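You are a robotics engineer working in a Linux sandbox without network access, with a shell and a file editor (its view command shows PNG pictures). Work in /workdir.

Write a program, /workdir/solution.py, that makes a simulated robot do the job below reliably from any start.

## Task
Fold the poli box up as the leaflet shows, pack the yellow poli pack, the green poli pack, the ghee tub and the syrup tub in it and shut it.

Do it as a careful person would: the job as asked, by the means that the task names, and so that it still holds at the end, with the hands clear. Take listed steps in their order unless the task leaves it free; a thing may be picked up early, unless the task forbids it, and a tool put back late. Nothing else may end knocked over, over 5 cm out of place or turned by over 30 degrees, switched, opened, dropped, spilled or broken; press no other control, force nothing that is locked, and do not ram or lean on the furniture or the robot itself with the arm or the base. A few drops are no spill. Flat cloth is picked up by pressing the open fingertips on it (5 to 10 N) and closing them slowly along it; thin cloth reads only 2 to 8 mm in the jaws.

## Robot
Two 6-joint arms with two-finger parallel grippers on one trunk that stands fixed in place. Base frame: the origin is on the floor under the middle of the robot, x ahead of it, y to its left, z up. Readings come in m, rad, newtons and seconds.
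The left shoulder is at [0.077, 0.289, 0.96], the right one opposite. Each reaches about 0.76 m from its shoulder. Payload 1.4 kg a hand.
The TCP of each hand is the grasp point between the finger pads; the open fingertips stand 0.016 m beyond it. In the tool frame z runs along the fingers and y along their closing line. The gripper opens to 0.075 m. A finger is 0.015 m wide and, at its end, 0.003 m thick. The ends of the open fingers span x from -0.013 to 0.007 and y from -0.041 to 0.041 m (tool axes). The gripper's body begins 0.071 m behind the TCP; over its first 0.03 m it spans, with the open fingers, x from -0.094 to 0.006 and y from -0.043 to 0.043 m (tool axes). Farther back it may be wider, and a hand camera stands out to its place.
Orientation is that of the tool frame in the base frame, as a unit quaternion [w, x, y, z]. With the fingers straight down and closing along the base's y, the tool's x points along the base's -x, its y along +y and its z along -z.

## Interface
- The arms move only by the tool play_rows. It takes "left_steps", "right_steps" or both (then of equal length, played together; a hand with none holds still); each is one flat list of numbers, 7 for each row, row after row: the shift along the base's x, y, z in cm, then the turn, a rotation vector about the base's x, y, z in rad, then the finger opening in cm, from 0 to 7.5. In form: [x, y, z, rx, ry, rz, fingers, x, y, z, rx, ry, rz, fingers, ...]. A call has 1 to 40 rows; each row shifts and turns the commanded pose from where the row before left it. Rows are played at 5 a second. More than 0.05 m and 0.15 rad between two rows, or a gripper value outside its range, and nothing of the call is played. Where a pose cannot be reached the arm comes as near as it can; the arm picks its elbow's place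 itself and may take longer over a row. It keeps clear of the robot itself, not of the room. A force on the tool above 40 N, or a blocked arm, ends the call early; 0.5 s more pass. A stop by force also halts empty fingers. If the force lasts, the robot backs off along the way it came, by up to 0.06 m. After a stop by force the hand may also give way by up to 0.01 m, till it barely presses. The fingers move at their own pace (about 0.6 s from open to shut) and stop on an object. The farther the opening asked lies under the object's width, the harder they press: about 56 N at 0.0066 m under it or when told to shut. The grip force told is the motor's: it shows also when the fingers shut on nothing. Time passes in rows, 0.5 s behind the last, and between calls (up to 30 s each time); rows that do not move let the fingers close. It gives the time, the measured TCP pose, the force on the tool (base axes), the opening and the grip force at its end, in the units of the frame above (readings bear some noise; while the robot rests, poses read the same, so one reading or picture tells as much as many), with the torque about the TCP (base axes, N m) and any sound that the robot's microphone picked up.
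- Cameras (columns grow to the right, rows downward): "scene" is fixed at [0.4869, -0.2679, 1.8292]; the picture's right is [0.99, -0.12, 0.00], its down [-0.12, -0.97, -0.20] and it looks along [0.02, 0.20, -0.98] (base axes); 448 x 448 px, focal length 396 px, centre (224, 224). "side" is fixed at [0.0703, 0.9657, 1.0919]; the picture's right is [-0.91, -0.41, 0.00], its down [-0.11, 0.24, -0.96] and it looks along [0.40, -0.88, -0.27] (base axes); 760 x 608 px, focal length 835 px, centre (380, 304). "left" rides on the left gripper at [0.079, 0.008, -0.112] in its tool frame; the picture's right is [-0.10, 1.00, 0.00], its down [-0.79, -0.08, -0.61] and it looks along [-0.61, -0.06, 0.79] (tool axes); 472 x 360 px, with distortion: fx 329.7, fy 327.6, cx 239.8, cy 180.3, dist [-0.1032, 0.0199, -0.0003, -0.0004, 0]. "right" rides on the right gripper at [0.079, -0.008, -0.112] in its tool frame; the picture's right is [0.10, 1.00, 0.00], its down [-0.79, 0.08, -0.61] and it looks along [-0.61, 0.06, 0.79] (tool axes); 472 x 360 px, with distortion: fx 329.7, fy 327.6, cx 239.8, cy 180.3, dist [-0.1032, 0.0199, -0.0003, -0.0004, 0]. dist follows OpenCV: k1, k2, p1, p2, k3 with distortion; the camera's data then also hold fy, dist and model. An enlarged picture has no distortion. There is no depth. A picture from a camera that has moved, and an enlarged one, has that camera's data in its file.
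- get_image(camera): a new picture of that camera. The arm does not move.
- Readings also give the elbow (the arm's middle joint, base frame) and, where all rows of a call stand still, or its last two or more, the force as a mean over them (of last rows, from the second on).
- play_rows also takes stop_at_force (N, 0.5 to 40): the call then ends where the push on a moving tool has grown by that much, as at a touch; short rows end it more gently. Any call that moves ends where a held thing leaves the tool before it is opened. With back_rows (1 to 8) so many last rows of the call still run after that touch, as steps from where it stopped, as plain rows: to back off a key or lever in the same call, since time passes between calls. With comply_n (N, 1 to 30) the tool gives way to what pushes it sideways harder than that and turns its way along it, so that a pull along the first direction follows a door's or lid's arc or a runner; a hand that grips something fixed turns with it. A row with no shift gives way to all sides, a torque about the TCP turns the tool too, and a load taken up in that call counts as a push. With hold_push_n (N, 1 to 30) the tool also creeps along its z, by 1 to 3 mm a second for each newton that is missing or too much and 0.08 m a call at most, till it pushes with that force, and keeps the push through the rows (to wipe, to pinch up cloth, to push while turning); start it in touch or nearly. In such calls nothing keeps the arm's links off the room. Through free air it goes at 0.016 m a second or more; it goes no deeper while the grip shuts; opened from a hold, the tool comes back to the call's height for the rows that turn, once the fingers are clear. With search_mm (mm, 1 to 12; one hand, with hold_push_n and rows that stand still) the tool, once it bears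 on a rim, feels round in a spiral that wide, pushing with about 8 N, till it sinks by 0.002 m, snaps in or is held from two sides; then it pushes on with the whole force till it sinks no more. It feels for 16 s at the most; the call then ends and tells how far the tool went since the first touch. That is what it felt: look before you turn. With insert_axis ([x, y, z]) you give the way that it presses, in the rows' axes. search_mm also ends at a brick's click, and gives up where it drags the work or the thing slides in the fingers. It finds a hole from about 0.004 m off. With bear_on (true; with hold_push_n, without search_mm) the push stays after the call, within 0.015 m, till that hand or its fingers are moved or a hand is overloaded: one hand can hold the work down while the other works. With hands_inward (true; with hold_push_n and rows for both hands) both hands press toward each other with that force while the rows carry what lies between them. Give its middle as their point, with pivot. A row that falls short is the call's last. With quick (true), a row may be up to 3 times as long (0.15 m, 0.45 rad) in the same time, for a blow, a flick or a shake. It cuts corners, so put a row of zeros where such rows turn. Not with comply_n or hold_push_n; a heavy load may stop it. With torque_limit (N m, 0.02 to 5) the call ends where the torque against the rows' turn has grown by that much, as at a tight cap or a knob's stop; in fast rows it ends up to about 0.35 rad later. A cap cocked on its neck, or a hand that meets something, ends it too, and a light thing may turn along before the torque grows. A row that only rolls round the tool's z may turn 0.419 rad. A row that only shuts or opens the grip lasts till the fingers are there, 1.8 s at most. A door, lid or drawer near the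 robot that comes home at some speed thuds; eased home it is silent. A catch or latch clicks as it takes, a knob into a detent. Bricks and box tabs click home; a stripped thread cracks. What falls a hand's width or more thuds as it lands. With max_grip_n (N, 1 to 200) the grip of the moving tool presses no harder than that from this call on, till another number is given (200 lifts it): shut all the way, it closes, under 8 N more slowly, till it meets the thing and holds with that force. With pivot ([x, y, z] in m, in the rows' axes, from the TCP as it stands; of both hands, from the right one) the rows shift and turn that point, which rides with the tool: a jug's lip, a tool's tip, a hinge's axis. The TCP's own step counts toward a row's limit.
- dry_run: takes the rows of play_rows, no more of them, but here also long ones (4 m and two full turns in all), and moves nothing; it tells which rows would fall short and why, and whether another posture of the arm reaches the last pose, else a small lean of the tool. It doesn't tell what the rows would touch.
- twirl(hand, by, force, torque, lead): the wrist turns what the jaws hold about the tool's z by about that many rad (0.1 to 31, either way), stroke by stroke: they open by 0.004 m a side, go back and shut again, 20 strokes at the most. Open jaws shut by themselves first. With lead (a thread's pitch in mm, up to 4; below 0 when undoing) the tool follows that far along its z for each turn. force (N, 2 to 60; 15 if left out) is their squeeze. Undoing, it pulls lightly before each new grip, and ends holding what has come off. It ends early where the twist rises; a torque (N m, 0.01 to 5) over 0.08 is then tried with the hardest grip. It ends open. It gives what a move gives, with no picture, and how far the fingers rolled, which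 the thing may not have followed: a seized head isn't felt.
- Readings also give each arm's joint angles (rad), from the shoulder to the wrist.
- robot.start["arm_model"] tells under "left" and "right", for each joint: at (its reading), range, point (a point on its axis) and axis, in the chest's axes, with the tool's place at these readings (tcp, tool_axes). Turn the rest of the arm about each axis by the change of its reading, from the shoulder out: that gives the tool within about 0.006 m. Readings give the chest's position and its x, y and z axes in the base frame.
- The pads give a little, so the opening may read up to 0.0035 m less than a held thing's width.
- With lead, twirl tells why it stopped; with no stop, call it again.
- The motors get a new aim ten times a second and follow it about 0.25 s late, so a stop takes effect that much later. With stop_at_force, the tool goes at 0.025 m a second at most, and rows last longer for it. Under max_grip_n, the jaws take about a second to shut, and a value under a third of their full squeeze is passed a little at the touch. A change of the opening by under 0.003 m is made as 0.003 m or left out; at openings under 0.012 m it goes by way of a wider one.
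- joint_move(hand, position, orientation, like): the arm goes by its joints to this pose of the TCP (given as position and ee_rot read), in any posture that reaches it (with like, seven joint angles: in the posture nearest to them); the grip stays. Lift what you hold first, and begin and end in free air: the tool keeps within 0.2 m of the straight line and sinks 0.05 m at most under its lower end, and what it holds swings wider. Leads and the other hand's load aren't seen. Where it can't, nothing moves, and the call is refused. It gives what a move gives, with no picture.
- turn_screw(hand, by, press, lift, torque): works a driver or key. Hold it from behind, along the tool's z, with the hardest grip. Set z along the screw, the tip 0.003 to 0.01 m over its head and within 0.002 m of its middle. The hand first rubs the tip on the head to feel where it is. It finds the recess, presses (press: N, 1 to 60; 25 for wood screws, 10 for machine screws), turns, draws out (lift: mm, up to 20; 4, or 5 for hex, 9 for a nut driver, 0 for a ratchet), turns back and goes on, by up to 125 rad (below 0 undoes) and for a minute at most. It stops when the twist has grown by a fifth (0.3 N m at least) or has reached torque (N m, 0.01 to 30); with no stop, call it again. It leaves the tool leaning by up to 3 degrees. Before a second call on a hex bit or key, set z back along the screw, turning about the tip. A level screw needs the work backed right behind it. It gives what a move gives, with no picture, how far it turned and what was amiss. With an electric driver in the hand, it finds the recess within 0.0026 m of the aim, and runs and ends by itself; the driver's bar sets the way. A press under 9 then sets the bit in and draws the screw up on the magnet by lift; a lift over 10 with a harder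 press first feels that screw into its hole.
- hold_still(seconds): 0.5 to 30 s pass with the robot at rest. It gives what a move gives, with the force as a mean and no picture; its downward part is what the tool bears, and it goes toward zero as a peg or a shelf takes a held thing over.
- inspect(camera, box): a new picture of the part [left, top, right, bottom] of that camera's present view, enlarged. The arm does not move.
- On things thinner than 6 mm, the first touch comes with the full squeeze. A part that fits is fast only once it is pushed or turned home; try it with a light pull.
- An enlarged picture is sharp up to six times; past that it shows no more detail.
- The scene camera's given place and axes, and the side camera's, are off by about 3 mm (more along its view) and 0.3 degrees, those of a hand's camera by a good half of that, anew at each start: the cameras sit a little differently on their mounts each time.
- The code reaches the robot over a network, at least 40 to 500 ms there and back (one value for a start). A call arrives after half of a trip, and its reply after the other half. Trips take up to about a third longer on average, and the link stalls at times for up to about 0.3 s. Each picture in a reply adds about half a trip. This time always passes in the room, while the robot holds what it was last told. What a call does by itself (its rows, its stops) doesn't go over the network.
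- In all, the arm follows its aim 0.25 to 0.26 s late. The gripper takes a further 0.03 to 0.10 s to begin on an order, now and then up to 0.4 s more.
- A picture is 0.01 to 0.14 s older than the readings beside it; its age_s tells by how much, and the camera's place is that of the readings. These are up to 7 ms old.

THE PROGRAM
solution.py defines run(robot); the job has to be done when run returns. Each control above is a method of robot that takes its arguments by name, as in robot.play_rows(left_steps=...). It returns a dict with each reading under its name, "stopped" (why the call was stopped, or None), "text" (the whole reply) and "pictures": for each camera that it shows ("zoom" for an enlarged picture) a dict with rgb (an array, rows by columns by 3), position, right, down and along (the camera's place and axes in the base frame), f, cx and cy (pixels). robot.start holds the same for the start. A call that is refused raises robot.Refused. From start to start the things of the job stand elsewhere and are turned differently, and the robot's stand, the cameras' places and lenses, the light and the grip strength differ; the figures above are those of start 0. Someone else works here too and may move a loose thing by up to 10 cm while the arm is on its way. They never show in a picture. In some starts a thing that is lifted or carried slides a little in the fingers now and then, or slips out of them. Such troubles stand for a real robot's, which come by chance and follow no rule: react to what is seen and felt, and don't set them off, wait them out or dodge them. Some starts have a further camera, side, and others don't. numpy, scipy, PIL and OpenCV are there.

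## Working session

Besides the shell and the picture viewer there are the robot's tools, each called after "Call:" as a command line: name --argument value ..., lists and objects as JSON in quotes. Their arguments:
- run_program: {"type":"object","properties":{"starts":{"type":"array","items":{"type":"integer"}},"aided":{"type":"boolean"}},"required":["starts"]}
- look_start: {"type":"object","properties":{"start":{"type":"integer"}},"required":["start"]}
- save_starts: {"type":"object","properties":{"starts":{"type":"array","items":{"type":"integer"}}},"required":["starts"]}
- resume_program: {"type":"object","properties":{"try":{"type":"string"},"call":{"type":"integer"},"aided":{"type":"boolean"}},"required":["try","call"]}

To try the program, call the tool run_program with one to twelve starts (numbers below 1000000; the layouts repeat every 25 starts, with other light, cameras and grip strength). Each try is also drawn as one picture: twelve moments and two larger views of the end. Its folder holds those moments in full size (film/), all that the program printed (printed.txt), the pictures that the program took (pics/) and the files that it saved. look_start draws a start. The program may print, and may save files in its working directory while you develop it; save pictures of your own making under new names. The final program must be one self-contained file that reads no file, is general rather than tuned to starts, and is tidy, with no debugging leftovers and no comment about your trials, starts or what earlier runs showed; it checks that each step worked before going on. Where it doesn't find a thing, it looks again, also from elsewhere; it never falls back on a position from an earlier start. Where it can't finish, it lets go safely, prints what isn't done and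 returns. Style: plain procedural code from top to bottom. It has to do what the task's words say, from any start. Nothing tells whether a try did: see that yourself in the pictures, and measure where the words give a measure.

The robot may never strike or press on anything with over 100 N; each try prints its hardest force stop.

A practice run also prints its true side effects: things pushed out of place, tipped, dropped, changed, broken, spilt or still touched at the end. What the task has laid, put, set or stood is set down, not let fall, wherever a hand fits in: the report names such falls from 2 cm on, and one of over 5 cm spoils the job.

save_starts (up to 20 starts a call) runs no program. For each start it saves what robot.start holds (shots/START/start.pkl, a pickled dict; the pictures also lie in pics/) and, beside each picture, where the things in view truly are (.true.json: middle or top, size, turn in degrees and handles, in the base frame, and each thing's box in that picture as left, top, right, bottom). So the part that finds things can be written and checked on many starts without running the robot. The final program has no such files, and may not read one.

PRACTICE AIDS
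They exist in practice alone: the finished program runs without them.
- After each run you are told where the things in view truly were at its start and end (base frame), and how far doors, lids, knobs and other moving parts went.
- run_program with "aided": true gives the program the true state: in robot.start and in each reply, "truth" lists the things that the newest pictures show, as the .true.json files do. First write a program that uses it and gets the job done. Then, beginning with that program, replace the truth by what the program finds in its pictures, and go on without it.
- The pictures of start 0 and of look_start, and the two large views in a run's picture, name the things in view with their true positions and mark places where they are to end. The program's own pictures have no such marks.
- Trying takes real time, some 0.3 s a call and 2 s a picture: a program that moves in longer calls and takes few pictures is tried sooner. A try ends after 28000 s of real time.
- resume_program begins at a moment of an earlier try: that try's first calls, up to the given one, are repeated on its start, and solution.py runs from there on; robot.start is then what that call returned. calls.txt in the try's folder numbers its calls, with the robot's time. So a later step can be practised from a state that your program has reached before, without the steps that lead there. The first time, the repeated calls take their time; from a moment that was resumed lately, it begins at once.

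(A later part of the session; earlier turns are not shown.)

Call:
run_program --starts '[1024,1025,1026,1027,1028,1029,1030,1031,1032,1033,1034,1035]'

```text
start 1024: the program ran to its end; ended at 2663 s after 897 calls; force stops 1, the hardest at 42 N; side effects: none; picture: runs/128_start1024/film.png
truly, at the start (base frame, m): poli box middle [0.255, 0.182, 0.741], turned 34.0 degrees; poli pack middle [0.585, 0.006, 0.757], turned -49.0 degrees; poli box inside top [0.254, 0.183, 0.743], turned 34.0 degrees; poli pack middle [0.524, -0.046, 0.757], turned -49.0 degrees; ghee tub middle [0.43, -0.068, 0.759], turned -49.0 degrees; syrup tub middle [0.489, -0.136, 0.759], turned -49.0 degrees; poli box right side middle [0.351, 0.247, 0.741], turned to 0.0 degrees (shut 90.0, open 0.0); poli box right front ear middle [0.42, 0.146, 0.741], turned to -0.0 degrees (shut 90.0, open 0.0); poli box front wall middle [0.324, 0.082, 0.741], turned to -0.0 degrees (shut 90.0, open 0.0); poli box right back ear middle [0.283, 0.346, 0.741], turned to 0.0 degrees (shut 90.0, open 0.0); poli box wall top middle [0.339, 0.06, 0.741], turned to -0.0 degrees (shut 90.0, open 0.0); poli box back wall middle [0.187, 0.282, 0.741], turned to -0.0 degrees (shut 90.0, open 0.0); poli box inner wall middle [0.354, 0.037, 0.741], turned to 0.0 degrees (shut 90.0, open 0.0); poli box left side middle [0.16, 0.117, 0.741], turned to 0.0 degrees (shut 90.0, open 0.0); poli box left front ear middle [0.229, 0.016, 0.741], turned to -0.0 degrees (shut 90.0, open 0.0); box leaflet middle [0.531, 0.41, 0.873], turned -36.0 degrees
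truly, at the end (base frame, m): poli box middle [0.448, 0.235, 0.741], turned 154.0 degrees; poli pack middle [0.466, 0.275, 0.756], turned 154.0 degrees; poli box inside top [0.447, 0.233, 0.743], turned 154.0 degrees; poli pack middle [0.423, 0.237, 0.756], turned 147.0 degrees; ghee tub middle [0.464, 0.163, 0.758], turned -86.0 degrees; syrup tub middle [0.4, 0.19, 0.758], turned -164.0 degrees; poli box lid flap middle [0.41, 0.16, 0.963], turned to 74.1 degrees (shut 90.0, open 0.0); poli box right lid wing middle [0.327, 0.187, 0.87], turned to 89.6 degrees (shut 90.0, open 0.0)
truly, parts that move: poli box right side turns from 90 (shut) to 0 (open) degrees: 0 at the start, 0 to 160.2 on the way, 91.5 at the end; poli box right front ear turns from 90 (shut) to 0 (open) degrees: -0 at the start, -76.7 to 157.7 on the way, 89.6 at the end; poli box front wall turns from 90 (shut) to 0 (open) degrees: -0 at the start, -2.4 to 90.6 on the way, 89.4 at the end; poli box right back ear turns from 90 (shut) to 0 (open) degrees: 0 at the start, -76.7 to 157.2 on the way, 93 at the end; poli box wall top turns from 90 (shut) to 0 (open) degrees: -0 at the start, -0.2 to 94.5 on the way, 93 at the end; poli box back wall turns from 90 (shut) to 0 (open) degrees: -0 at the start, -3.7 to 90.5 on the way, 50.2 at the end; poli box inner wall turns from 90 (shut) to 0 (open) degrees: 0 at the start, 0 to 111 on the way, 86.1 at the end; poli box left side turns from 90 (shut) to 0 (open) degrees: 0 at the start, 0 to 160.1 on the way, 91.6 at the end

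start 1025: the program ran to its end; ended at 937 s after 248 calls; force stops 0; side effects: none; picture: runs/128_start1025/film.png
truly, at the start (base frame, m): poli box middle [0.373, 0.09, 0.741], turned 49.0 degrees; poli pack middle [0.678, -0.099, 0.757], turned -55.0 degrees; poli box inside top [0.372, 0.091, 0.743], turned 49.0 degrees; poli pack middle [0.612, -0.145, 0.757], turned -55.0 degrees; ghee tub middle [0.516, -0.156, 0.759], turned -55.0 degrees; syrup tub middle [0.568, -0.23, 0.759], turned -55.0 degrees; poli box left back ear middle [0.207, 0.082, 0.741], turned to 0.0 degrees (shut 90.0, open 0.0); poli box left side middle [0.297, 0.003, 0.741], turned to 0.0 degrees (shut 90.0, open 0.0); poli box back wall middle [0.282, 0.17, 0.741], turned to -0.0 degrees (shut 90.0, open 0.0); poli box left lid wing middle [0.123, 0.168, 0.741], turned to 0.0 degrees (shut 90.0, open 0.0); poli box lid middle [0.195, 0.245, 0.741], turned to 0.0 degrees (shut 90.0, open 0.0); poli box left front ear middle [0.39, -0.077, 0.741], turned to -0.0 degrees (shut 90.0, open 0.0); poli box right back ear middle [0.358, 0.256, 0.741], turned to 0.0 degrees (shut 90.0, open 0.0); poli box right side middle [0.449, 0.178, 0.741], turned to 0.0 degrees (shut 90.0, open 0.0); poli box front wall middle [0.464, 0.011, 0.741], turned to -0.0 degrees (shut 90.0, open 0.0); poli box wall top middle [0.485, -0.007, 0.741], turned to -0.0 degrees (shut 90.0, open 0.0)
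truly, at the end (base frame, m): poli box middle [0.458, 0.174, 0.742], turned 57.0 degrees; poli pack middle [0.678, -0.099, 0.757], turned -55.0 degrees; poli box inside top [0.456, 0.175, 0.743], turned 57.0 degrees; poli pack middle [0.612, -0.145, 0.757], turned -55.0 degrees; ghee tub middle [0.516, -0.156, 0.759], turned -55.0 degrees; syrup tub middle [0.568, -0.23, 0.759], turned -55.0 degrees
truly, parts that move: poli box left back ear turns from 90 (shut) to 0 (open) degrees: 0 at the start, -56.5 to 157 on the way, 89.8 at the end; poli box left side turns from 90 (shut) to 0 (open) degrees: 0 at the start, 0 to 153.9 on the way, 88 at the end; poli box back wall turns from 90 (shut) to 0 (open) degrees: -0 at the start, -0.7 to 0.2 on the way, -0 at the end; poli box left lid wing turns from 90 (shut) to 0 (open) degrees: 0 at the start, 0 to 0.1 on the way, 0 at the end; poli box lid turns from 90 (shut) to 0 (open) degrees: 0 at the start, -0.2 to 0.5 on the way, 0 at the end; poli box left front ear turns from 90 (shut) to 0 (open) degrees: -0 at the start, -50.2 to 158.1 on the way, 89.9 at the end; poli box right back ear turns from 90 (shut) to 0 (open) degrees: 0 at the start, -75.8 to 142.1 on the way, 82.9 at the end; poli box right side turns from 90 (shut) to 0 (open) degrees: 0 at the start, 0 to 159.9 on the way, 88 at the end

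start 1026: the program ran to its end; ended at 2035 s after 541 calls; force stops 0; side effects: none; picture: runs/128_start1026/film.png
truly, at the start (base frame, m): poli box middle [0.407, 0.157, 0.741], turned 7.0 degrees; poli pack middle [0.328, -0.183, 0.757], turned 98.0 degrees; poli box inside top [0.407, 0.159, 0.743], turned 7.0 degrees; poli pack middle [0.407, -0.172, 0.757], turned 98.0 degrees; ghee tub middle [0.498, -0.205, 0.759], turned 98.0 degrees; syrup tub middle [0.485, -0.116, 0.759], turned 98.0 degrees; poli box left side middle [0.292, 0.143, 0.741], turned to 0.0 degrees (shut 90.0, open 0.0); order tray middle [0.412, -0.171, 0.746], turned 98.0 degrees; poli box left front ear middle [0.308, 0.021, 0.741], turned to -0.0 degrees (shut 90.0, open 0.0); poli box left back ear middle [0.277, 0.262, 0.741], turned to 0.0 degrees (shut 90.0, open 0.0); poli box front wall middle [0.422, 0.038, 0.741], turned to -0.0 degrees (shut 90.0, open 0.0); poli box wall top middle [0.426, 0.01, 0.741], turned to -0.0 degrees (shut 90.0, open 0.0); poli box back wall middle [0.392, 0.277, 0.741], turned to -0.0 degrees (shut 90.0, open 0.0); poli box inner wall middle [0.429, -0.016, 0.741], turned to 0.0 degrees (shut 90.0, open 0.0); poli box right side middle [0.522, 0.172, 0.741], turned to 0.0 degrees (shut 90.0, open 0.0); poli box right front ear middle [0.537, 0.05, 0.741], turned to -0.0 degrees (shut 90.0, open 0.0)
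truly, at the end (base frame, m): poli box middle [0.351, 0.231, 0.741], turned -174.0 degrees; poli pack middle [0.402, 0.228, 0.756], turned -85.0 degrees; poli box inside top [0.351, 0.229, 0.743], turned -174.0 degrees; poli pack middle [0.349, 0.22, 0.756], turned 96.0 degrees; ghee tub middle [0.304, 0.183, 0.758], turned -174.0 degrees; syrup tub middle [0.296, 0.253, 0.758], turned -113.0 degrees
truly, parts that move: poli box left side turns from 90 (shut) to 0 (open) degrees: 0 at the start, 0 to 150.9 on the way, 91.2 at the end; poli box left front ear turns from 90 (shut) to 0 (open) degrees: -0 at the start, -40.2 to 155.6 on the way, 89.6 at the end; poli box left back ear turns from 90 (shut) to 0 (open) degrees: 0 at the start, -46 to 157.4 on the way, 90 at the end; poli box front wall turns from 90 (shut) to 0 (open) degrees: -0 at the start, -0.5 to 90.3 on the way, 89.4 at the end; poli box wall top turns from 90 (shut) to 0 (open) degrees: -0 at the start, -0.1 to 88.1 on the way, 87.1 at the end; poli box back wall turns from 90 (shut) to 0 (open) degrees: -0 at the start, -2.4 to 90.5 on the way, 89.3 at the end; poli box inner wall turns from 90 (shut) to 0 (open) degrees: 0 at the start, 0 to 110.5 on the way, 92 at the end; poli box right side turns from 90 (shut) to 0 (open) degrees: 0 at the start, 0 to 160.4 on the way, 89.4 at the end

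start 1027: the program ran to its end; ended at 1891 s after 572 calls; force stops 0; side effects: none; picture: runs/128_start1027/film.png
truly, at the start (base frame, m): poli box middle [0.31, 0.237, 0.741], turned 46.0 degrees; poli pack middle [0.545, 0.028, 0.757], turned -34.0 degrees; poli box inside top [0.309, 0.238, 0.743], turned 46.0 degrees; poli pack middle [0.5, -0.038, 0.757], turned -34.0 degrees; ghee tub middle [0.415, -0.083, 0.759], turned -34.0 degrees; syrup tub middle [0.49, -0.134, 0.759], turned -34.0 degrees; poli box front wall middle [0.398, 0.153, 0.741], turned to -0.0 degrees (shut 90.0, open 0.0); poli box wall top middle [0.417, 0.134, 0.741], turned to -0.0 degrees (shut 90.0, open 0.0); poli box left side middle [0.23, 0.154, 0.741], turned to 0.0 degrees (shut 90.0, open 0.0); poli box right side middle [0.391, 0.321, 0.741], turned to 0.0 degrees (shut 90.0, open 0.0); poli box inner wall middle [0.437, 0.116, 0.741], turned to 0.0 degrees (shut 90.0, open 0.0); poli box left front ear middle [0.319, 0.069, 0.741], turned to -0.0 degrees (shut 90.0, open 0.0); poli box right front ear middle [0.479, 0.236, 0.741], turned to -0.0 degrees (shut 90.0, open 0.0); poli box back wall middle [0.223, 0.321, 0.741], turned to -0.0 degrees (shut 90.0, open 0.0); poli box left back ear middle [0.144, 0.237, 0.741], turned to 0.0 degrees (shut 90.0, open 0.0); poli box right back ear middle [0.304, 0.404, 0.741], turned to 0.0 degrees (shut 90.0, open 0.0)
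truly, at the end (base frame, m): poli box middle [0.35, 0.295, 0.741], turned -156.0 degrees; poli pack middle [0.332, 0.334, 0.756], turned -155.0 degrees; poli box inside top [0.351, 0.293, 0.743], turned -156.0 degrees; poli pack middle [0.355, 0.282, 0.756], turned -156.0 degrees; ghee tub middle [0.412, 0.247, 0.758], turned -36.0 degrees; syrup tub middle [0.345, 0.219, 0.758], turned -97.0 degrees
truly, parts that move: poli box front wall turns from 90 (shut) to 0 (open) degrees: -0 at the start, -1.2 to 90.8 on the way, 89.4 at the end; poli box wall top turns from 90 (shut) to 0 (open) degrees: -0 at the start, -0 to 89.5 on the way, 89.1 at the end; poli box left side turns from 90 (shut) to 0 (open) degrees: 0 at the start, 0 to 160.1 on the way, 90 at the end; poli box right side turns from 90 (shut) to 0 (open) degrees: 0 at the start, 0 to 160.4 on the way, 89.5 at the end; poli box inner wall turns from 90 (shut) to 0 (open) degrees: 0 at the start, 0 to 107.4 on the way, 90 at the end; poli box left front ear turns from 90 (shut) to 0 (open) degrees: -0 at the start, -76.2 to 158.7 on the way, 89.6 at the end; poli box right front ear turns from 90 (shut) to 0 (open) degrees: -0 at the start, -77.1 to 152.7 on the way, 89.6 at the end; poli box back wall turns from 90 (shut) to 0 (open) degrees: -0 at the start, -2.7 to 90.5 on the way, 88 at the end

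start 1028: the program ran to its end; ended at 720 s after 201 calls; force stops 0; side effects: none; picture: runs/128_start1028/film.png
truly, at the start (base frame, m): poli box middle [0.401, 0.271, 0.741], turned 36.0 degrees; poli pack middle [0.54, -0.074, 0.757], turned 122.0 degrees; poli box inside top [0.4, 0.273, 0.743], turned 36.0 degrees; poli pack middle [0.607, -0.032, 0.757], turned 122.0 degrees; ghee tub middle [0.703, -0.024, 0.759], turned 122.0 degrees; syrup tub middle [0.655, 0.052, 0.759], turned 122.0 degrees; poli box left side middle [0.308, 0.203, 0.741], turned to 0.0 degrees (shut 90.0, open 0.0); poli box left back ear middle [0.237, 0.3, 0.741], turned to 0.0 degrees (shut 90.0, open 0.0); poli box back wall middle [0.329, 0.368, 0.741], turned to -0.0 degrees (shut 90.0, open 0.0); poli box left front ear middle [0.38, 0.104, 0.741], turned to -0.0 degrees (shut 90.0, open 0.0); poli box front wall middle [0.472, 0.174, 0.741], turned to -0.0 degrees (shut 90.0, open 0.0); poli box left lid wing middle [0.174, 0.401, 0.741], turned to 0.0 degrees (shut 90.0, open 0.0); poli box wall top middle [0.489, 0.152, 0.741], turned to -0.0 degrees (shut 90.0, open 0.0); poli box right side middle [0.494, 0.34, 0.741], turned to 0.0 degrees (shut 90.0, open 0.0); poli box lid middle [0.261, 0.462, 0.741], turned to 0.0 degrees (shut 90.0, open 0.0); poli box right back ear middle [0.423, 0.436, 0.741], turned to 0.0 degrees (shut 90.0, open 0.0)
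truly, at the end (base frame, m): poli box middle [0.362, 0.227, 0.742], turned 32.0 degrees; poli pack middle [0.529, -0.07, 0.757], turned 121.0 degrees; poli box inside top [0.361, 0.228, 0.743], turned 32.0 degrees; poli pack middle [0.596, -0.027, 0.757], turned 122.0 degrees; ghee tub middle [0.693, -0.022, 0.759], turned 121.0 degrees; syrup tub middle [0.646, 0.055, 0.759], turned 122.0 degrees
truly, parts that move: poli box left side turns from 90 (shut) to 0 (open) degrees: 0 at the start, 0 to 35.6 on the way, 14.4 at the end; poli box left back ear turns from 90 (shut) to 0 (open) degrees: 0 at the start, 0 to 0.1 on the way, 0 at the end; poli box back wall turns from 90 (shut) to 0 (open) degrees: -0 at the start, -0.1 to 0.1 on the way, -0.1 at the end; poli box left front ear turns from 90 (shut) to 0 (open) degrees: -0 at the start, -0 to -0 on the way, 0 at the end; poli box front wall turns from 90 (shut) to 0 (open) degrees: -0 at the start, -0 to 0.3 on the way, 0.3 at the end; poli box left lid wing turns from 90 (shut) to 0 (open) degrees: 0 at the start, 0 to 0.1 on the way, 0.1 at the end; poli box wall top turns from 90 (shut) to 0 (open) degrees: -0 at the start, -0 to -0 on the way, -0 at the end; poli box right side turns from 90 (shut) to 0 (open) degrees: 0 at the start, 0 to 159.9 on the way, 89.6 at the end

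start 1029: the program ran to its end; ended at 1993 s after 573 calls; force stops 0; side effects: none; picture: runs/128_start1029/film.png
truly, at the start (base frame, m): poli box middle [0.493, 0.247, 0.741], turned 14.0 degrees; poli pack middle [0.355, -0.195, 0.757], turned -178.0 degrees; poli box inside top [0.493, 0.249, 0.743], turned 14.0 degrees; poli pack middle [0.353, -0.115, 0.757], turned -178.0 degrees; ghee tub middle [0.396, -0.029, 0.759], turned -178.0 degrees; syrup tub middle [0.306, -0.031, 0.759], turned -178.0 degrees; order tray middle [0.353, -0.11, 0.746], turned -178.0 degrees; poli box left side middle [0.381, 0.218, 0.741], turned to 0.0 degrees (shut 90.0, open 0.0); poli box left back ear middle [0.351, 0.335, 0.741], turned to 0.0 degrees (shut 90.0, open 0.0); poli box left front ear middle [0.412, 0.1, 0.741], turned to -0.0 degrees (shut 90.0, open 0.0); poli box back wall middle [0.463, 0.364, 0.741], turned to -0.0 degrees (shut 90.0, open 0.0); poli box front wall middle [0.523, 0.13, 0.741], turned to -0.0 degrees (shut 90.0, open 0.0); poli box left lid wing middle [0.331, 0.453, 0.741], turned to 0.0 degrees (shut 90.0, open 0.0); poli box wall top middle [0.53, 0.104, 0.741], turned to -0.0 degrees (shut 90.0, open 0.0); poli box inner wall middle [0.537, 0.078, 0.741], turned to 0.0 degrees (shut 90.0, open 0.0); poli box lid middle [0.434, 0.476, 0.741], turned to 0.0 degrees (shut 90.0, open 0.0)
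truly, at the end (base frame, m): poli box middle [0.352, 0.29, 0.741], turned -171.0 degrees; poli pack middle [0.301, 0.269, 0.756], turned -81.0 degrees; poli box inside top [0.352, 0.288, 0.743], turned -171.0 degrees; poli pack middle [0.359, 0.283, 0.756], turned 99.0 degrees; ghee tub middle [0.397, 0.323, 0.759], turned 99.0 degrees; syrup tub middle [0.409, 0.253, 0.758], turned 98.0 degrees
truly, parts that move: poli box left side turns from 90 (shut) to 0 (open) degrees: 0 at the start, 0 to 146.7 on the way, 89.8 at the end; poli box left back ear turns from 90 (shut) to 0 (open) degrees: 0 at the start, -27.9 to 157.5 on the way, 89.5 at the end; poli box left front ear turns from 90 (shut) to 0 (open) degrees: -0 at the start, -27.9 to 157.9 on the way, 89.6 at the end; poli box back wall turns from 90 (shut) to 0 (open) degrees: -0 at the start, -3.5 to 90.5 on the way, 88.8 at the end; poli box front wall turns from 90 (shut) to 0 (open) degrees: -0 at the start, -1.3 to 90.5 on the way, 89.4 at the end; poli box left lid wing turns from 90 (shut) to 0 (open) degrees: 0 at the start, 0 to 158 on the way, 92.1 at the end; poli box wall top turns from 90 (shut) to 0 (open) degrees: -0 at the start, -0.1 to 89.2 on the way, 88.6 at the end; poli box inner wall turns from 90 (shut) to 0 (open) degrees: 0 at the start, 0 to 110 on the way, 90.5 at the end

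start 1030: the program ran to its end; ended at 1801 s after 543 calls; force stops 0; side effects: none; picture: runs/128_start1030/film.png
truly, at the start (base frame, m): poli box middle [0.313, 0.165, 0.741], turned 52.0 degrees; poli pack middle [0.691, 0.083, 0.757], turned -48.0 degrees; poli box inside top [0.311, 0.166, 0.743], turned 52.0 degrees; poli pack middle [0.631, 0.03, 0.757], turned -48.0 degrees; ghee tub middle [0.538, 0.007, 0.759], turned -48.0 degrees; syrup tub middle [0.598, -0.06, 0.759], turned -48.0 degrees; poli box right side middle [0.383, 0.257, 0.741], turned to 0.0 degrees (shut 90.0, open 0.0); poli box front wall middle [0.408, 0.091, 0.741], turned to -0.0 degrees (shut 90.0, open 0.0); poli box wall top middle [0.43, 0.075, 0.741], turned to -0.0 degrees (shut 90.0, open 0.0); poli box right front ear middle [0.48, 0.182, 0.741], turned to -0.0 degrees (shut 90.0, open 0.0); poli box inner wall middle [0.451, 0.058, 0.741], turned to 0.0 degrees (shut 90.0, open 0.0); poli box left side middle [0.242, 0.074, 0.741], turned to 0.0 degrees (shut 90.0, open 0.0); poli box back wall middle [0.217, 0.239, 0.741], turned to -0.0 degrees (shut 90.0, open 0.0); poli box left front ear middle [0.339, -0.001, 0.741], turned to -0.0 degrees (shut 90.0, open 0.0); poli box right back ear middle [0.288, 0.33, 0.741], turned to 0.0 degrees (shut 90.0, open 0.0); poli box left back ear middle [0.147, 0.147, 0.741], turned to 0.0 degrees (shut 90.0, open 0.0)
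truly, at the end (base frame, m): poli box middle [0.339, 0.129, 0.741], turned 179.0 degrees; poli pack middle [0.339, 0.167, 0.756], turned -1.0 degrees; poli box inside top [0.339, 0.127, 0.743], turned 179.0 degrees; poli pack middle [0.335, 0.113, 0.756], turned -1.0 degrees; ghee tub middle [0.377, 0.058, 0.758], turned 179.0 degrees; syrup tub middle [0.304, 0.064, 0.758], turned -2.0 degrees
truly, parts that move: poli box right side turns from 90 (shut) to 0 (open) degrees: 0 at the start, 0 to 160 on the way, 89.4 at the end; poli box front wall turns from 90 (shut) to 0 (open) degrees: -0 at the start, -0.7 to 90.3 on the way, 89.4 at the end; poli box wall top turns from 90 (shut) to 0 (open) degrees: -0 at the start, -0.1 to 90.9 on the way, 87.2 at the end; poli box right front ear turns from 90 (shut) to 0 (open) degrees: -0 at the start, -75.9 to 156.3 on the way, 89.6 at the end; poli box inner wall turns from 90 (shut) to 0 (open) degrees: 0 at the start, 0 to 106.3 on the way, 92 at the end; poli box left side turns from 90 (shut) to 0 (open) degrees: 0 at the start, 0 to 160 on the way, 90.3 at the end; poli box back wall turns from 90 (shut) to 0 (open) degrees: -0 at the start, -4 to 90.5 on the way, 89.1 at the end; poli box left front ear turns from 90 (shut) to 0 (open) degrees: -0 at the start, -76.2 to 157.4 on the way, 89.6 at the end

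start 1031: the program ran to its end; ended at 1766 s after 520 calls; force stops 0; side effects: none; picture: runs/128_start1031/film.png
truly, at the start (base frame, m): poli box middle [0.398, 0.191, 0.741], turned 31.0 degrees; poli pack middle [0.706, 0.018, 0.757], turned -38.0 degrees; poli box inside top [0.398, 0.192, 0.743], turned 31.0 degrees; poli pack middle [0.657, -0.045, 0.757], turned -38.0 degrees; ghee tub middle [0.57, -0.085, 0.759], turned -38.0 degrees; syrup tub middle [0.641, -0.14, 0.759], turned -38.0 degrees; poli box left side middle [0.3, 0.131, 0.741], turned to 0.0 degrees (shut 90.0, open 0.0); poli box left back ear middle [0.237, 0.234, 0.741], turned to 0.0 degrees (shut 90.0, open 0.0); poli box left front ear middle [0.363, 0.026, 0.741], turned to -0.0 degrees (shut 90.0, open 0.0); poli box back wall middle [0.336, 0.294, 0.741], turned to -0.0 degrees (shut 90.0, open 0.0); poli box front wall middle [0.461, 0.088, 0.741], turned to -0.0 degrees (shut 90.0, open 0.0); poli box wall top middle [0.475, 0.064, 0.741], turned to -0.0 degrees (shut 90.0, open 0.0); poli box inner wall middle [0.489, 0.041, 0.741], turned to 0.0 degrees (shut 90.0, open 0.0); poli box right side middle [0.497, 0.251, 0.741], turned to 0.0 degrees (shut 90.0, open 0.0); poli box left lid wing middle [0.184, 0.341, 0.741], turned to 0.0 degrees (shut 90.0, open 0.0); poli box right back ear middle [0.435, 0.354, 0.741], turned to 0.0 degrees (shut 90.0, open 0.0)
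truly, at the end (base frame, m): poli box middle [0.409, 0.042, 0.741], turned 38.0 degrees; poli pack middle [0.429, 0.005, 0.756], turned -142.0 degrees; poli box inside top [0.408, 0.043, 0.743], turned 38.0 degrees; poli pack middle [0.399, 0.054, 0.756], turned 38.0 degrees; ghee tub middle [0.333, 0.072, 0.758], turned 129.0 degrees; syrup tub middle [0.392, 0.116, 0.758], turned 128.0 degrees
truly, parts that move: poli box left side turns from 90 (shut) to 0 (open) degrees: 0 at the start, 0 to 159.7 on the way, 89.8 at the end; poli box left back ear turns from 90 (shut) to 0 (open) degrees: 0 at the start, -75.1 to 155.9 on the way, 89.4 at the end; poli box left front ear turns from 90 (shut) to 0 (open) degrees: -0 at the start, -75.1 to 157.6 on the way, 89.6 at the end; poli box back wall turns from 90 (shut) to 0 (open) degrees: -0 at the start, -3.3 to 90.5 on the way, 87.5 at the end; poli box front wall turns from 90 (shut) to 0 (open) degrees: -0 at the start, -3.6 to 90.1 on the way, 89.4 at the end; poli box wall top turns from 90 (shut) to 0 (open) degrees: -0 at the start, -0.1 to 91.3 on the way, 90.7 at the end; poli box inner wall turns from 90 (shut) to 0 (open) degrees: 0 at the start, 0 to 110.6 on the way, 88.4 at the end; poli box right side turns from 90 (shut) to 0 (open) degrees: 0 at the start, 0 to 160.4 on the way, 90.3 at the end

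start 1032: the program ran to its end; ended at 2084 s after 628 calls; force stops 1, the hardest at 40 N; side effects: napkin was pushed out of place; picture: runs/128_start1032/film.png
truly, at the start (base frame, m): poli box middle [0.359, -0.152, 0.741], turned 3.0 degrees; poli pack middle [0.31, -0.517, 0.757], turned 92.0 degrees; poli box inside top [0.359, -0.15, 0.743], turned 3.0 degrees; poli pack middle [0.39, -0.514, 0.757], turned 92.0 degrees; ghee tub middle [0.476, -0.556, 0.759], turned 92.0 degrees; syrup tub middle [0.473, -0.466, 0.759], turned 92.0 degrees; poli box left back ear middle [0.237, -0.038, 0.741], turned to 0.0 degrees (shut 90.0, open 0.0); poli box back wall middle [0.352, -0.031, 0.741], turned to -0.0 degrees (shut 90.0, open 0.0); poli box left lid wing middle [0.24, 0.081, 0.741], turned to 0.0 degrees (shut 90.0, open 0.0); poli box lid middle [0.346, 0.084, 0.741], turned to 0.0 degrees (shut 90.0, open 0.0); poli box left side middle [0.244, -0.158, 0.741], turned to 0.0 degrees (shut 90.0, open 0.0); poli box right back ear middle [0.468, -0.025, 0.741], turned to 0.0 degrees (shut 90.0, open 0.0); poli box right lid wing middle [0.451, 0.093, 0.741], turned to 0.0 degrees (shut 90.0, open 0.0); poli box lid flap middle [0.34, 0.195, 0.741], turned to 0.0 degrees (shut 90.0, open 0.0); poli box right side middle [0.475, -0.145, 0.741], turned to 0.0 degrees (shut 90.0, open 0.0); poli box left front ear middle [0.251, -0.281, 0.741], turned to -0.0 degrees (shut 90.0, open 0.0)
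truly, at the end (base frame, m): poli box middle [0.338, 0.113, 0.741], turned 180.0 degrees; poli pack middle [0.342, 0.16, 0.756], turned 180.0 degrees; poli box inside top [0.338, 0.111, 0.743], turned 180.0 degrees; poli pack middle [0.342, 0.101, 0.756], turned 180.0 degrees; ghee tub middle [0.379, 0.056, 0.758], turned 122.0 degrees; syrup tub middle [0.307, 0.053, 0.758], turned 175.0 degrees
truly, parts that move: poli box left back ear turns from 90 (shut) to 0 (open) degrees: 0 at the start, -76.7 to 156.3 on the way, 89.8 at the end; poli box back wall turns from 90 (shut) to 0 (open) degrees: -0 at the start, -2.9 to 90.5 on the way, 87.2 at the end; poli box left lid wing turns from 90 (shut) to 0 (open) degrees: 0 at the start, -0.2 to 157.1 on the way, 89.6 at the end; poli box lid turns from 90 (shut) to 0 (open) degrees: 0 at the start, -1.3 to 91.6 on the way, 90.4 at the end; poli box left side turns from 90 (shut) to 0 (open) degrees: 0 at the start, 0 to 160.2 on the way, 91.6 at the end; poli box right back ear turns from 90 (shut) to 0 (open) degrees: 0 at the start, -77.4 to 154.6 on the way, 89.7 at the end; poli box right lid wing turns from 90 (shut) to 0 (open) degrees: 0 at the start, -0.3 to 158.1 on the way, 89.7 at the end; poli box lid flap turns from 90 (shut) to 0 (open) degrees: 0 at the start, -18.9 to 134 on the way, 88.6 at the end

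start 1033: the program ran to its end; ended at 182 s after 54 calls; force stops 0; side effects: none; picture: runs/128_start1033/film.png
truly, at the start (base frame, m): poli box middle [0.391, -0.105, 0.741], turned -19.0 degrees; poli pack middle [0.526, -0.355, 0.757], turned -3.0 degrees; poli box inside top [0.391, -0.103, 0.743], turned -19.0 degrees; poli pack middle [0.521, -0.435, 0.757], turned -3.0 degrees; ghee tub middle [0.471, -0.518, 0.759], turned -3.0 degrees; syrup tub middle [0.561, -0.523, 0.759], turned -3.0 degrees; poli box left side middle [0.281, -0.068, 0.741], turned to 0.0 degrees (shut 90.0, open 0.0); poli box left back ear middle [0.32, 0.046, 0.741], turned to 0.0 degrees (shut 90.0, open 0.0); poli box left front ear middle [0.242, -0.184, 0.741], turned to -0.0 degrees (shut 90.0, open 0.0); poli box back wall middle [0.429, 0.01, 0.741], turned to -0.0 degrees (shut 90.0, open 0.0); poli box front wall middle [0.352, -0.219, 0.741], turned to -0.0 degrees (shut 90.0, open 0.0); poli box wall top middle [0.343, -0.245, 0.741], turned to -0.0 degrees (shut 90.0, open 0.0); poli box inner wall middle [0.334, -0.271, 0.741], turned to 0.0 degrees (shut 90.0, open 0.0); poli box left lid wing middle [0.367, 0.156, 0.741], turned to 0.0 degrees (shut 90.0, open 0.0); poli box right side middle [0.5, -0.142, 0.741], turned to 0.0 degrees (shut 90.0, open 0.0); poli box lid middle [0.466, 0.119, 0.741], turned to 0.0 degrees (shut 90.0, open 0.0)
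truly, at the end (base frame, m): poli box middle [0.391, -0.105, 0.741], turned -19.0 degrees; poli pack middle [0.526, -0.355, 0.757], turned -3.0 degrees; poli box inside top [0.391, -0.103, 0.743], turned -19.0 degrees; poli pack middle [0.521, -0.435, 0.757], turned -3.0 degrees; ghee tub middle [0.471, -0.518, 0.759], turned -3.0 degrees; syrup tub middle [0.561, -0.523, 0.759], turned -3.0 degrees; poli box left side middle [0.281, -0.068, 0.741], turned to 0.0 degrees (shut 90.0, open 0.0); poli box left back ear middle [0.32, 0.046, 0.741], turned to 0.0 degrees (shut 90.0, open 0.0); poli box back wall middle [0.429, 0.01, 0.741], turned to -0.0 degrees (shut 90.0, open 0.0); poli box left front ear middle [0.242, -0.184, 0.741], turned to -0.0 degrees (shut 90.0, open 0.0); poli box left lid wing middle [0.367, 0.156, 0.741], turned to 0.0 degrees (shut 90.0, open 0.0); poli box front wall middle [0.352, -0.219, 0.741], turned to -0.0 degrees (shut 90.0, open 0.0); poli box lid middle [0.466, 0.119, 0.741], turned to 0.0 degrees (shut 90.0, open 0.0); poli box wall top middle [0.343, -0.245, 0.741], turned to -0.0 degrees (shut 90.0, open 0.0); poli box right side middle [0.5, -0.142, 0.741], turned to 0.0 degrees (shut 90.0, open 0.0); poli box right back ear middle [0.538, -0.028, 0.741], turned to 0.0 degrees (shut 90.0, open 0.0)
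truly, parts that move: poli box left side turns from 90 (shut) to 0 (open) degrees: 0 at the start, 0 to 0 on the way, 0 at the end; poli box left back ear turns from 90 (shut) to 0 (open) degrees: 0 at the start, 0 to 0 on the way, 0 at the end; poli box left front ear turns from 90 (shut) to 0 (open) degrees: -0 at the start, -0 to -0 on the way, -0 at the end; poli box back wall turns from 90 (shut) to 0 (open) degrees: -0 at the start, -0 to -0 on the way, -0 at the end; poli box front wall turns from 90 (shut) to 0 (open) degrees: -0 at the start, -0 to -0 on the way, -0 at the end; poli box wall top turns from 90 (shut) to 0 (open) degrees: -0 at the start, -0 to -0 on the way, -0 at the end; poli box inner wall turns from 90 (shut) to 0 (open) degrees: 0 at the start, 0 to 0 on the way, 0 at the end; poli box left lid wing turns from 90 (shut) to 0 (open) degrees: 0 at the start, 0 to 0 on the way, 0 at the end

start 1034: the program ran to its end; ended at 1761 s after 536 calls; force stops 0; side effects: none; picture: runs/128_start1034/film.png
truly, at the start (base frame, m): poli box middle [0.43, 0.156, 0.741], turned 48.0 degrees; poli pack middle [0.731, -0.012, 0.757], turned -39.0 degrees; poli box inside top [0.429, 0.157, 0.743], turned 48.0 degrees; poli pack middle [0.681, -0.075, 0.757], turned -39.0 degrees; ghee tub middle [0.593, -0.113, 0.759], turned -39.0 degrees; syrup tub middle [0.663, -0.169, 0.759], turned -39.0 degrees; poli box back wall middle [0.341, 0.237, 0.741], turned to -0.0 degrees (shut 90.0, open 0.0); poli box left back ear middle [0.263, 0.152, 0.741], turned to 0.0 degrees (shut 90.0, open 0.0); poli box left side middle [0.352, 0.071, 0.741], turned to 0.0 degrees (shut 90.0, open 0.0); poli box right back ear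 middle [0.419, 0.322, 0.741], turned to 0.0 degrees (shut 90.0, open 0.0); poli box right side middle [0.508, 0.242, 0.741], turned to 0.0 degrees (shut 90.0, open 0.0); poli box lid middle [0.255, 0.315, 0.741], turned to 0.0 degrees (shut 90.0, open 0.0); poli box left front ear middle [0.443, -0.012, 0.741], turned to -0.0 degrees (shut 90.0, open 0.0); poli box front wall middle [0.519, 0.075, 0.741], turned to -0.0 degrees (shut 90.0, open 0.0); poli box left lid wing middle [0.182, 0.239, 0.741], turned to 0.0 degrees (shut 90.0, open 0.0); poli box wall top middle [0.54, 0.057, 0.741], turned to -0.0 degrees (shut 90.0, open 0.0)
truly, at the end (base frame, m): poli box middle [0.405, 0.115, 0.741], turned 154.0 degrees; poli pack middle [0.425, 0.158, 0.756], turned 154.0 degrees; poli box inside top [0.404, 0.113, 0.743], turned 154.0 degrees; poli pack middle [0.399, 0.106, 0.756], turned 154.0 degrees; ghee tub middle [0.412, 0.037, 0.758], turned -116.0 degrees; syrup tub middle [0.348, 0.069, 0.758], turned -116.0 degrees
truly, parts that move: poli box back wall turns from 90 (shut) to 0 (open) degrees: -0 at the start, -2.4 to 90.5 on the way, 87.5 at the end; poli box left back ear turns from 90 (shut) to 0 (open) degrees: 0 at the start, -76.4 to 158.3 on the way, 89.4 at the end; poli box left side turns from 90 (shut) to 0 (open) degrees: 0 at the start, 0 to 160.1 on the way, 90.4 at the end; poli box right back ear turns from 90 (shut) to 0 (open) degrees: 0 at the start, -74.7 to 157.8 on the way, 89.7 at the end; poli box right side turns from 90 (shut) to 0 (open) degrees: 0 at the start, 0 to 159.6 on the way, 89.6 at the end; poli box lid turns from 90 (shut) to 0 (open) degrees: 0 at the start, -2.3 to 94.5 on the way, 94.5 at the end; poli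 box left front ear turns from 90 (shut) to 0 (open) degrees: -0 at the start, -76.5 to 152.9 on the way, 89.6 at the end; poli box front wall turns from 90 (shut) to 0 (open) degrees: -0 at the start, -1 to 90.6 on the way, 89.4 at the end

start 1035: the program ran to its end; ended at 1919 s after 551 calls; force stops 1, the hardest at 40 N; side effects: none; picture: runs/128_start1035/film.png
truly, at the start (base frame, m): poli box middle [0.496, 0.251, 0.741], turned -8.0 degrees; poli pack middle [0.376, -0.034, 0.757], turned 7.0 degrees; poli box inside top [0.496, 0.252, 0.743], turned -8.0 degrees; poli pack middle [0.386, -0.113, 0.757], turned 7.0 degrees; ghee tub middle [0.352, -0.203, 0.759], turned 7.0 degrees; syrup tub middle [0.441, -0.192, 0.759], turned 7.0 degrees; order tray middle [0.386, -0.118, 0.746], turned 7.0 degrees; poli box left front ear middle [0.364, 0.146, 0.741], turned to -0.0 degrees (shut 90.0, open 0.0); poli box left side middle [0.382, 0.267, 0.741], turned to 0.0 degrees (shut 90.0, open 0.0); poli box front wall middle [0.478, 0.131, 0.741], turned to -0.0 degrees (shut 90.0, open 0.0); poli box wall top middle [0.474, 0.104, 0.741], turned to -0.0 degrees (shut 90.0, open 0.0); poli box inner wall middle [0.471, 0.077, 0.741], turned to 0.0 degrees (shut 90.0, open 0.0); poli box left back ear middle [0.399, 0.386, 0.741], turned to 0.0 degrees (shut 90.0, open 0.0); poli box right front ear middle [0.592, 0.113, 0.741], turned to -0.0 degrees (shut 90.0, open 0.0); poli box back wall middle [0.514, 0.37, 0.741], turned to -0.0 degrees (shut 90.0, open 0.0); poli box right side middle [0.61, 0.234, 0.741], turned to 0.0 degrees (shut 90.0, open 0.0)
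truly, at the end (base frame, m): poli box middle [0.377, 0.282, 0.741], turned -150.0 degrees; poli pack middle [0.426, 0.297, 0.756], turned -61.0 degrees; poli box inside top [0.378, 0.28, 0.743], turned -150.0 degrees; poli pack middle [0.379, 0.274, 0.756], turned -60.0 degrees; ghee tub middle [0.36, 0.219, 0.758], turned -30.0 degrees; syrup tub middle [0.321, 0.281, 0.758], turned -60.0 degrees
truly, parts that move: poli box left front ear turns from 90 (shut) to 0 (open) degrees: -0 at the start, -78 to 157.6 on the way, 89.6 at the end; poli box left side turns from 90 (shut) to 0 (open) degrees: 0 at the start, 0 to 160.6 on the way, 89.8 at the end; poli box front wall turns from 90 (shut) to 0 (open) degrees: -0 at the start, -4.1 to 90.7 on the way, 89.4 at the end; poli box wall top turns from 90 (shut) to 0 (open) degrees: -0 at the start, -0.2 to 94.1 on the way, 91.5 at the end; poli box inner wall turns from 90 (shut) to 0 (open) degrees: 0 at the start, 0 to 109.8 on the way, 87.6 at the end; poli box left back ear turns from 90 (shut) to 0 (open) degrees: 0 at the start, -77.9 to 157.7 on the way, 89.4 at the end; poli box right front ear turns from 90 (shut) to 0 (open) degrees: -0 at the start, -74.4 to 150.4 on the way, 89.6 at the end; poli box back wall turns from 90 (shut) to 0 (open) degrees: -0 at the start, -2.6 to 90.5 on the way, 87.5 at the end
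```

```bash
cd /workdir; tmp/SUM runs/128_start*; for s in 1033; do echo "== $s"; cut -c1-200 runs/128_start$s/log.txt | tail -30; done; for s in 1025 1028; do echo "== $s"; grep -v "work lag\|drag lag" runs/128_start$s/log.txt | cut -c1-180 | tail -32; done
```

```text
128_start1024:  1 (left hand): 42 N ; 1 Stopped, as the lid does not stay shut -; lift3 roll6 pinc1 roll1 pres1 pinc1 push1 roll2 pinc1 pack4 shut6   BW=94 L=7 LLW=94 RLW=91 LF=91
128_start1025:  1 Stopped, as the front wall's tabs are no; 10 there is no room for it; lift2 roll6 pinc10  
128_start1026:  lift2 roll5 pinc1 roll2 pres1 pinc1 push1 roll2 pinc1 pack4 shut1   BW=89 L=94 LLW=92 RLW=92 LF=87
128_start1027:  lift3 roll5 pinc1 roll1 pres1 pinc1 push1 roll2 pinc1 pack4 shut1   BW=87 L=95 LLW=93 RLW=93 LF=87
128_start1028:  1 Stopped, as the left side will not stay ; 13 there is no room for it; lift14  
128_start1029:  lift4 roll5 pinc1 roll1 pres1 pinc1 push1 roll2 pinc1 pack4 shut1   BW=88 L=95 LLW=91 RLW=93 LF=87
128_start1030:  lift3 roll4 pinc1 roll1 pres1 pinc1 push1 roll2 pinc1 pack4 shut1   BW=89 L=94 LLW=92 RLW=93 LF=87
128_start1031:  lift3 roll4 pinc1 roll1 pres1 pinc1 push1 roll2 pinc1 pack4 shut1   BW=87 L=95 LLW=92 RLW=95 LF=86
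128_start1032:  1 (left hand): the arm was blocked (hand o; 1 (right hand): 40 N ; lift4 roll5 pinc1 roll1 pres1 pinc1 push1 roll2 pinc1 pack4 shut2   BW=88 L=91 LLW=94 RLW=98 LF=86
128_start1033:  1 Traceback (most recent call last):;  
128_start1034:  lift3 roll5 pinc1 roll1 pres1 pinc1 push1 roll2 pinc1 pack4 shut1   BW=87 L=96 LLW=93 RLW=88 LF=87
128_start1035:  1 (right hand): 40 N ; lift3 roll4 pinc1 roll1 pres1 pinc1 push1 roll2 pinc1 pack4 shut1   BW=87 L=95 LLW=93 RLW=92 LF=87
== 1033
                                           ~~~~~~~~~~~~~~~~~~~~~~^^
  File "solution.py", line 1986, in fold_sides
    attempt(lambda: pry_job(name), pry, {})
    ~~~~~~~^^^^^^^^^^^^^^^^^^^^^^^^^^^^^^^^
  File "solution.py", line 2692, in g
    def g(*a, **k): return f(old, *a, **k)
                           ~^^^^^^^^^^^^^^
  File "solution.py", line 2727, in _
    def _(f, job, action, expected, *a): print(action.__name__, ang(expected) if expected else ''); f(job, action, expected, *a); save('done')
                                                                                                    ~^^^^^^^^^^^^^^^^^^^^^^^^^^^
  File "solution.py", line 1855, in attempt
    action(hand, strokes, hold)
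    ~~~~~~^^^^^^^^^^^^^^^^^^^^^
  File "solution.py", line 1961, in pry
    travel(hand, down[0], 70, "box")
    ~~~~~~^^^^^^^^^^^^^^^^^^^^^^^^^^
  File "solution.py", line 584, in travel
    make_sure(thing)
    ~~~~~~~~~^^^^^^^
  File "solution.py", line 1457, in make_sure
    scores = agreement(edge_image(cam, 1.3), cam, S["angles"], 2.5)
  File "solution.py", line 1269, in agreement
    return contrast(image, cam, to_world(probes), fluted) / np.exp(-squares(seen, seen) / 9).sum(1)
           ~~~~~~~~^^^^^^^^^^^^^^^^^^^^^^^^^^^^^^^^^^^^^^
  File "solution.py", line 1257, in contrast
    values = probe(image, cam, probes)
  File "solution.py", line 1183, in probe
    uv = project(cam, points).astype(np.float32).reshape(-1, points.shape[-2], 2)
ValueError: cannot reshape array of size 0 into shape (0,2)
END 54 real 119 
== 1025
pinch_and_turn FW=20
setback: there is no room for it
    see tray #237 q0.96  d[0, 0, 0]
    see box #238 q0.96  d[0, 0, 0] FW=1
@238 done t=892 real=587
pinch_and_turn FW=20
setback: there is no room for it
    see tray #239 q0.96  d[0, 0, 0]
    see box #240 q0.95  d[0, 0, 0] FW=1
@240 done t=892 real=595
pinch_and_turn FW=20
setback: there is no room for it
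    see tray #241 q0.96  d[0, 0, 0]
    see box #242 q0.95  d[0, 0, 0] FW=1
@242 done t=892 real=602
pinch_and_turn FW=20
setback: there is no room for it
    see tray #243 q0.96  d[0, 0, 0]
    see box #244 q0.95  d[0, 0, 0] FW=1
@244 done t=892 real=611
pinch_and_turn FW=20
setback: there is no room for it
    see tray #245 q0.96  d[0, 0, 0]
    see box #246 q0.95  d[0, 0, 0] FW=1
@246 done t=892 real=621
pinch_and_turn FW=20
setback: there is no room for it
    see tray #247 q0.96  d[0, 0, 0]
    see box #248 q0.95  d[0, 0, 0] FW=1
@248 done t=892 real=627
Stopped, as the front wall's tabs are not home - not done: lock the front wall, fold the lid, pack the goods, shut the box
END 248 real 627 LS=86 RS=87 LFE=87 RFE=89 LBE=93 RBE=85 FW=1
== 1028
@163 done t=535 real=414
lift_side LS=88 LFE=-15 LBE=-15
setback: there is no room for it
    see tray #164 q1.00  d[0, 0, 0]
    see box #165 q1.00  d[0, 0, 0] LS=12 LFE=-2 LBE=0
@165 done t=535 real=432
lift_side LS=88 LFE=-15 LBE=-15
setback: there is no room for it
    see tray #166 q1.00  d[0, 0, 0]
    see box #167 q1.00  d[0, 0, 0] LS=12 LFE=-2 LBE=-0
@167 done t=535 real=449
lift_side LS=88 LFE=-15 LBE=-15
setback: there is no room for it
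    see tray #168 q1.00  d[0, 0, 0]
    see box #169 q1.00  d[0, 0, 0] LS=12 LFE=-2 LBE=0
@169 done t=535 real=465
lift_side LS=88 LFE=-15 LBE=-15
setback: there is no room for it
    see tray #170 q1.00  d[0, 0, 0]
    see box #171 q1.00  d[0, 0, 0] LS=12 LFE=-2 LBE=-0
@171 done t=535 real=486
Stopped, as the left side will not stay folded - not done: fold up the sides, fold in the ears, lock the front wall, fold the lid, pack the goods, shut the box
  slide tray [652, -130, 44] -> [612, -50, 34]
      pinch gap 2.4 r c2 [-73, -330, 5] t14 r-23
    see tray #181 q1.00  d[11, -10, 0]
  slide box [401, 190, 32] -> [361, 230, 32]
      pinch gap 2.0 l c1 [91, -20, 28] t0 r-43
    see box #191 q1.00  d[0, -3, 0] 
  slide tray [623, -59, 34] -> [603, -19, 34]
      pinch gap 3.6 l c6 [-30, -287, 4] t11 r-104
    see tray #201 q1.00  d[-2, -8, -2]
END 201 real 526 LS=12 RS=89 LFE=-2 RFE=-42 RBE=-43
```

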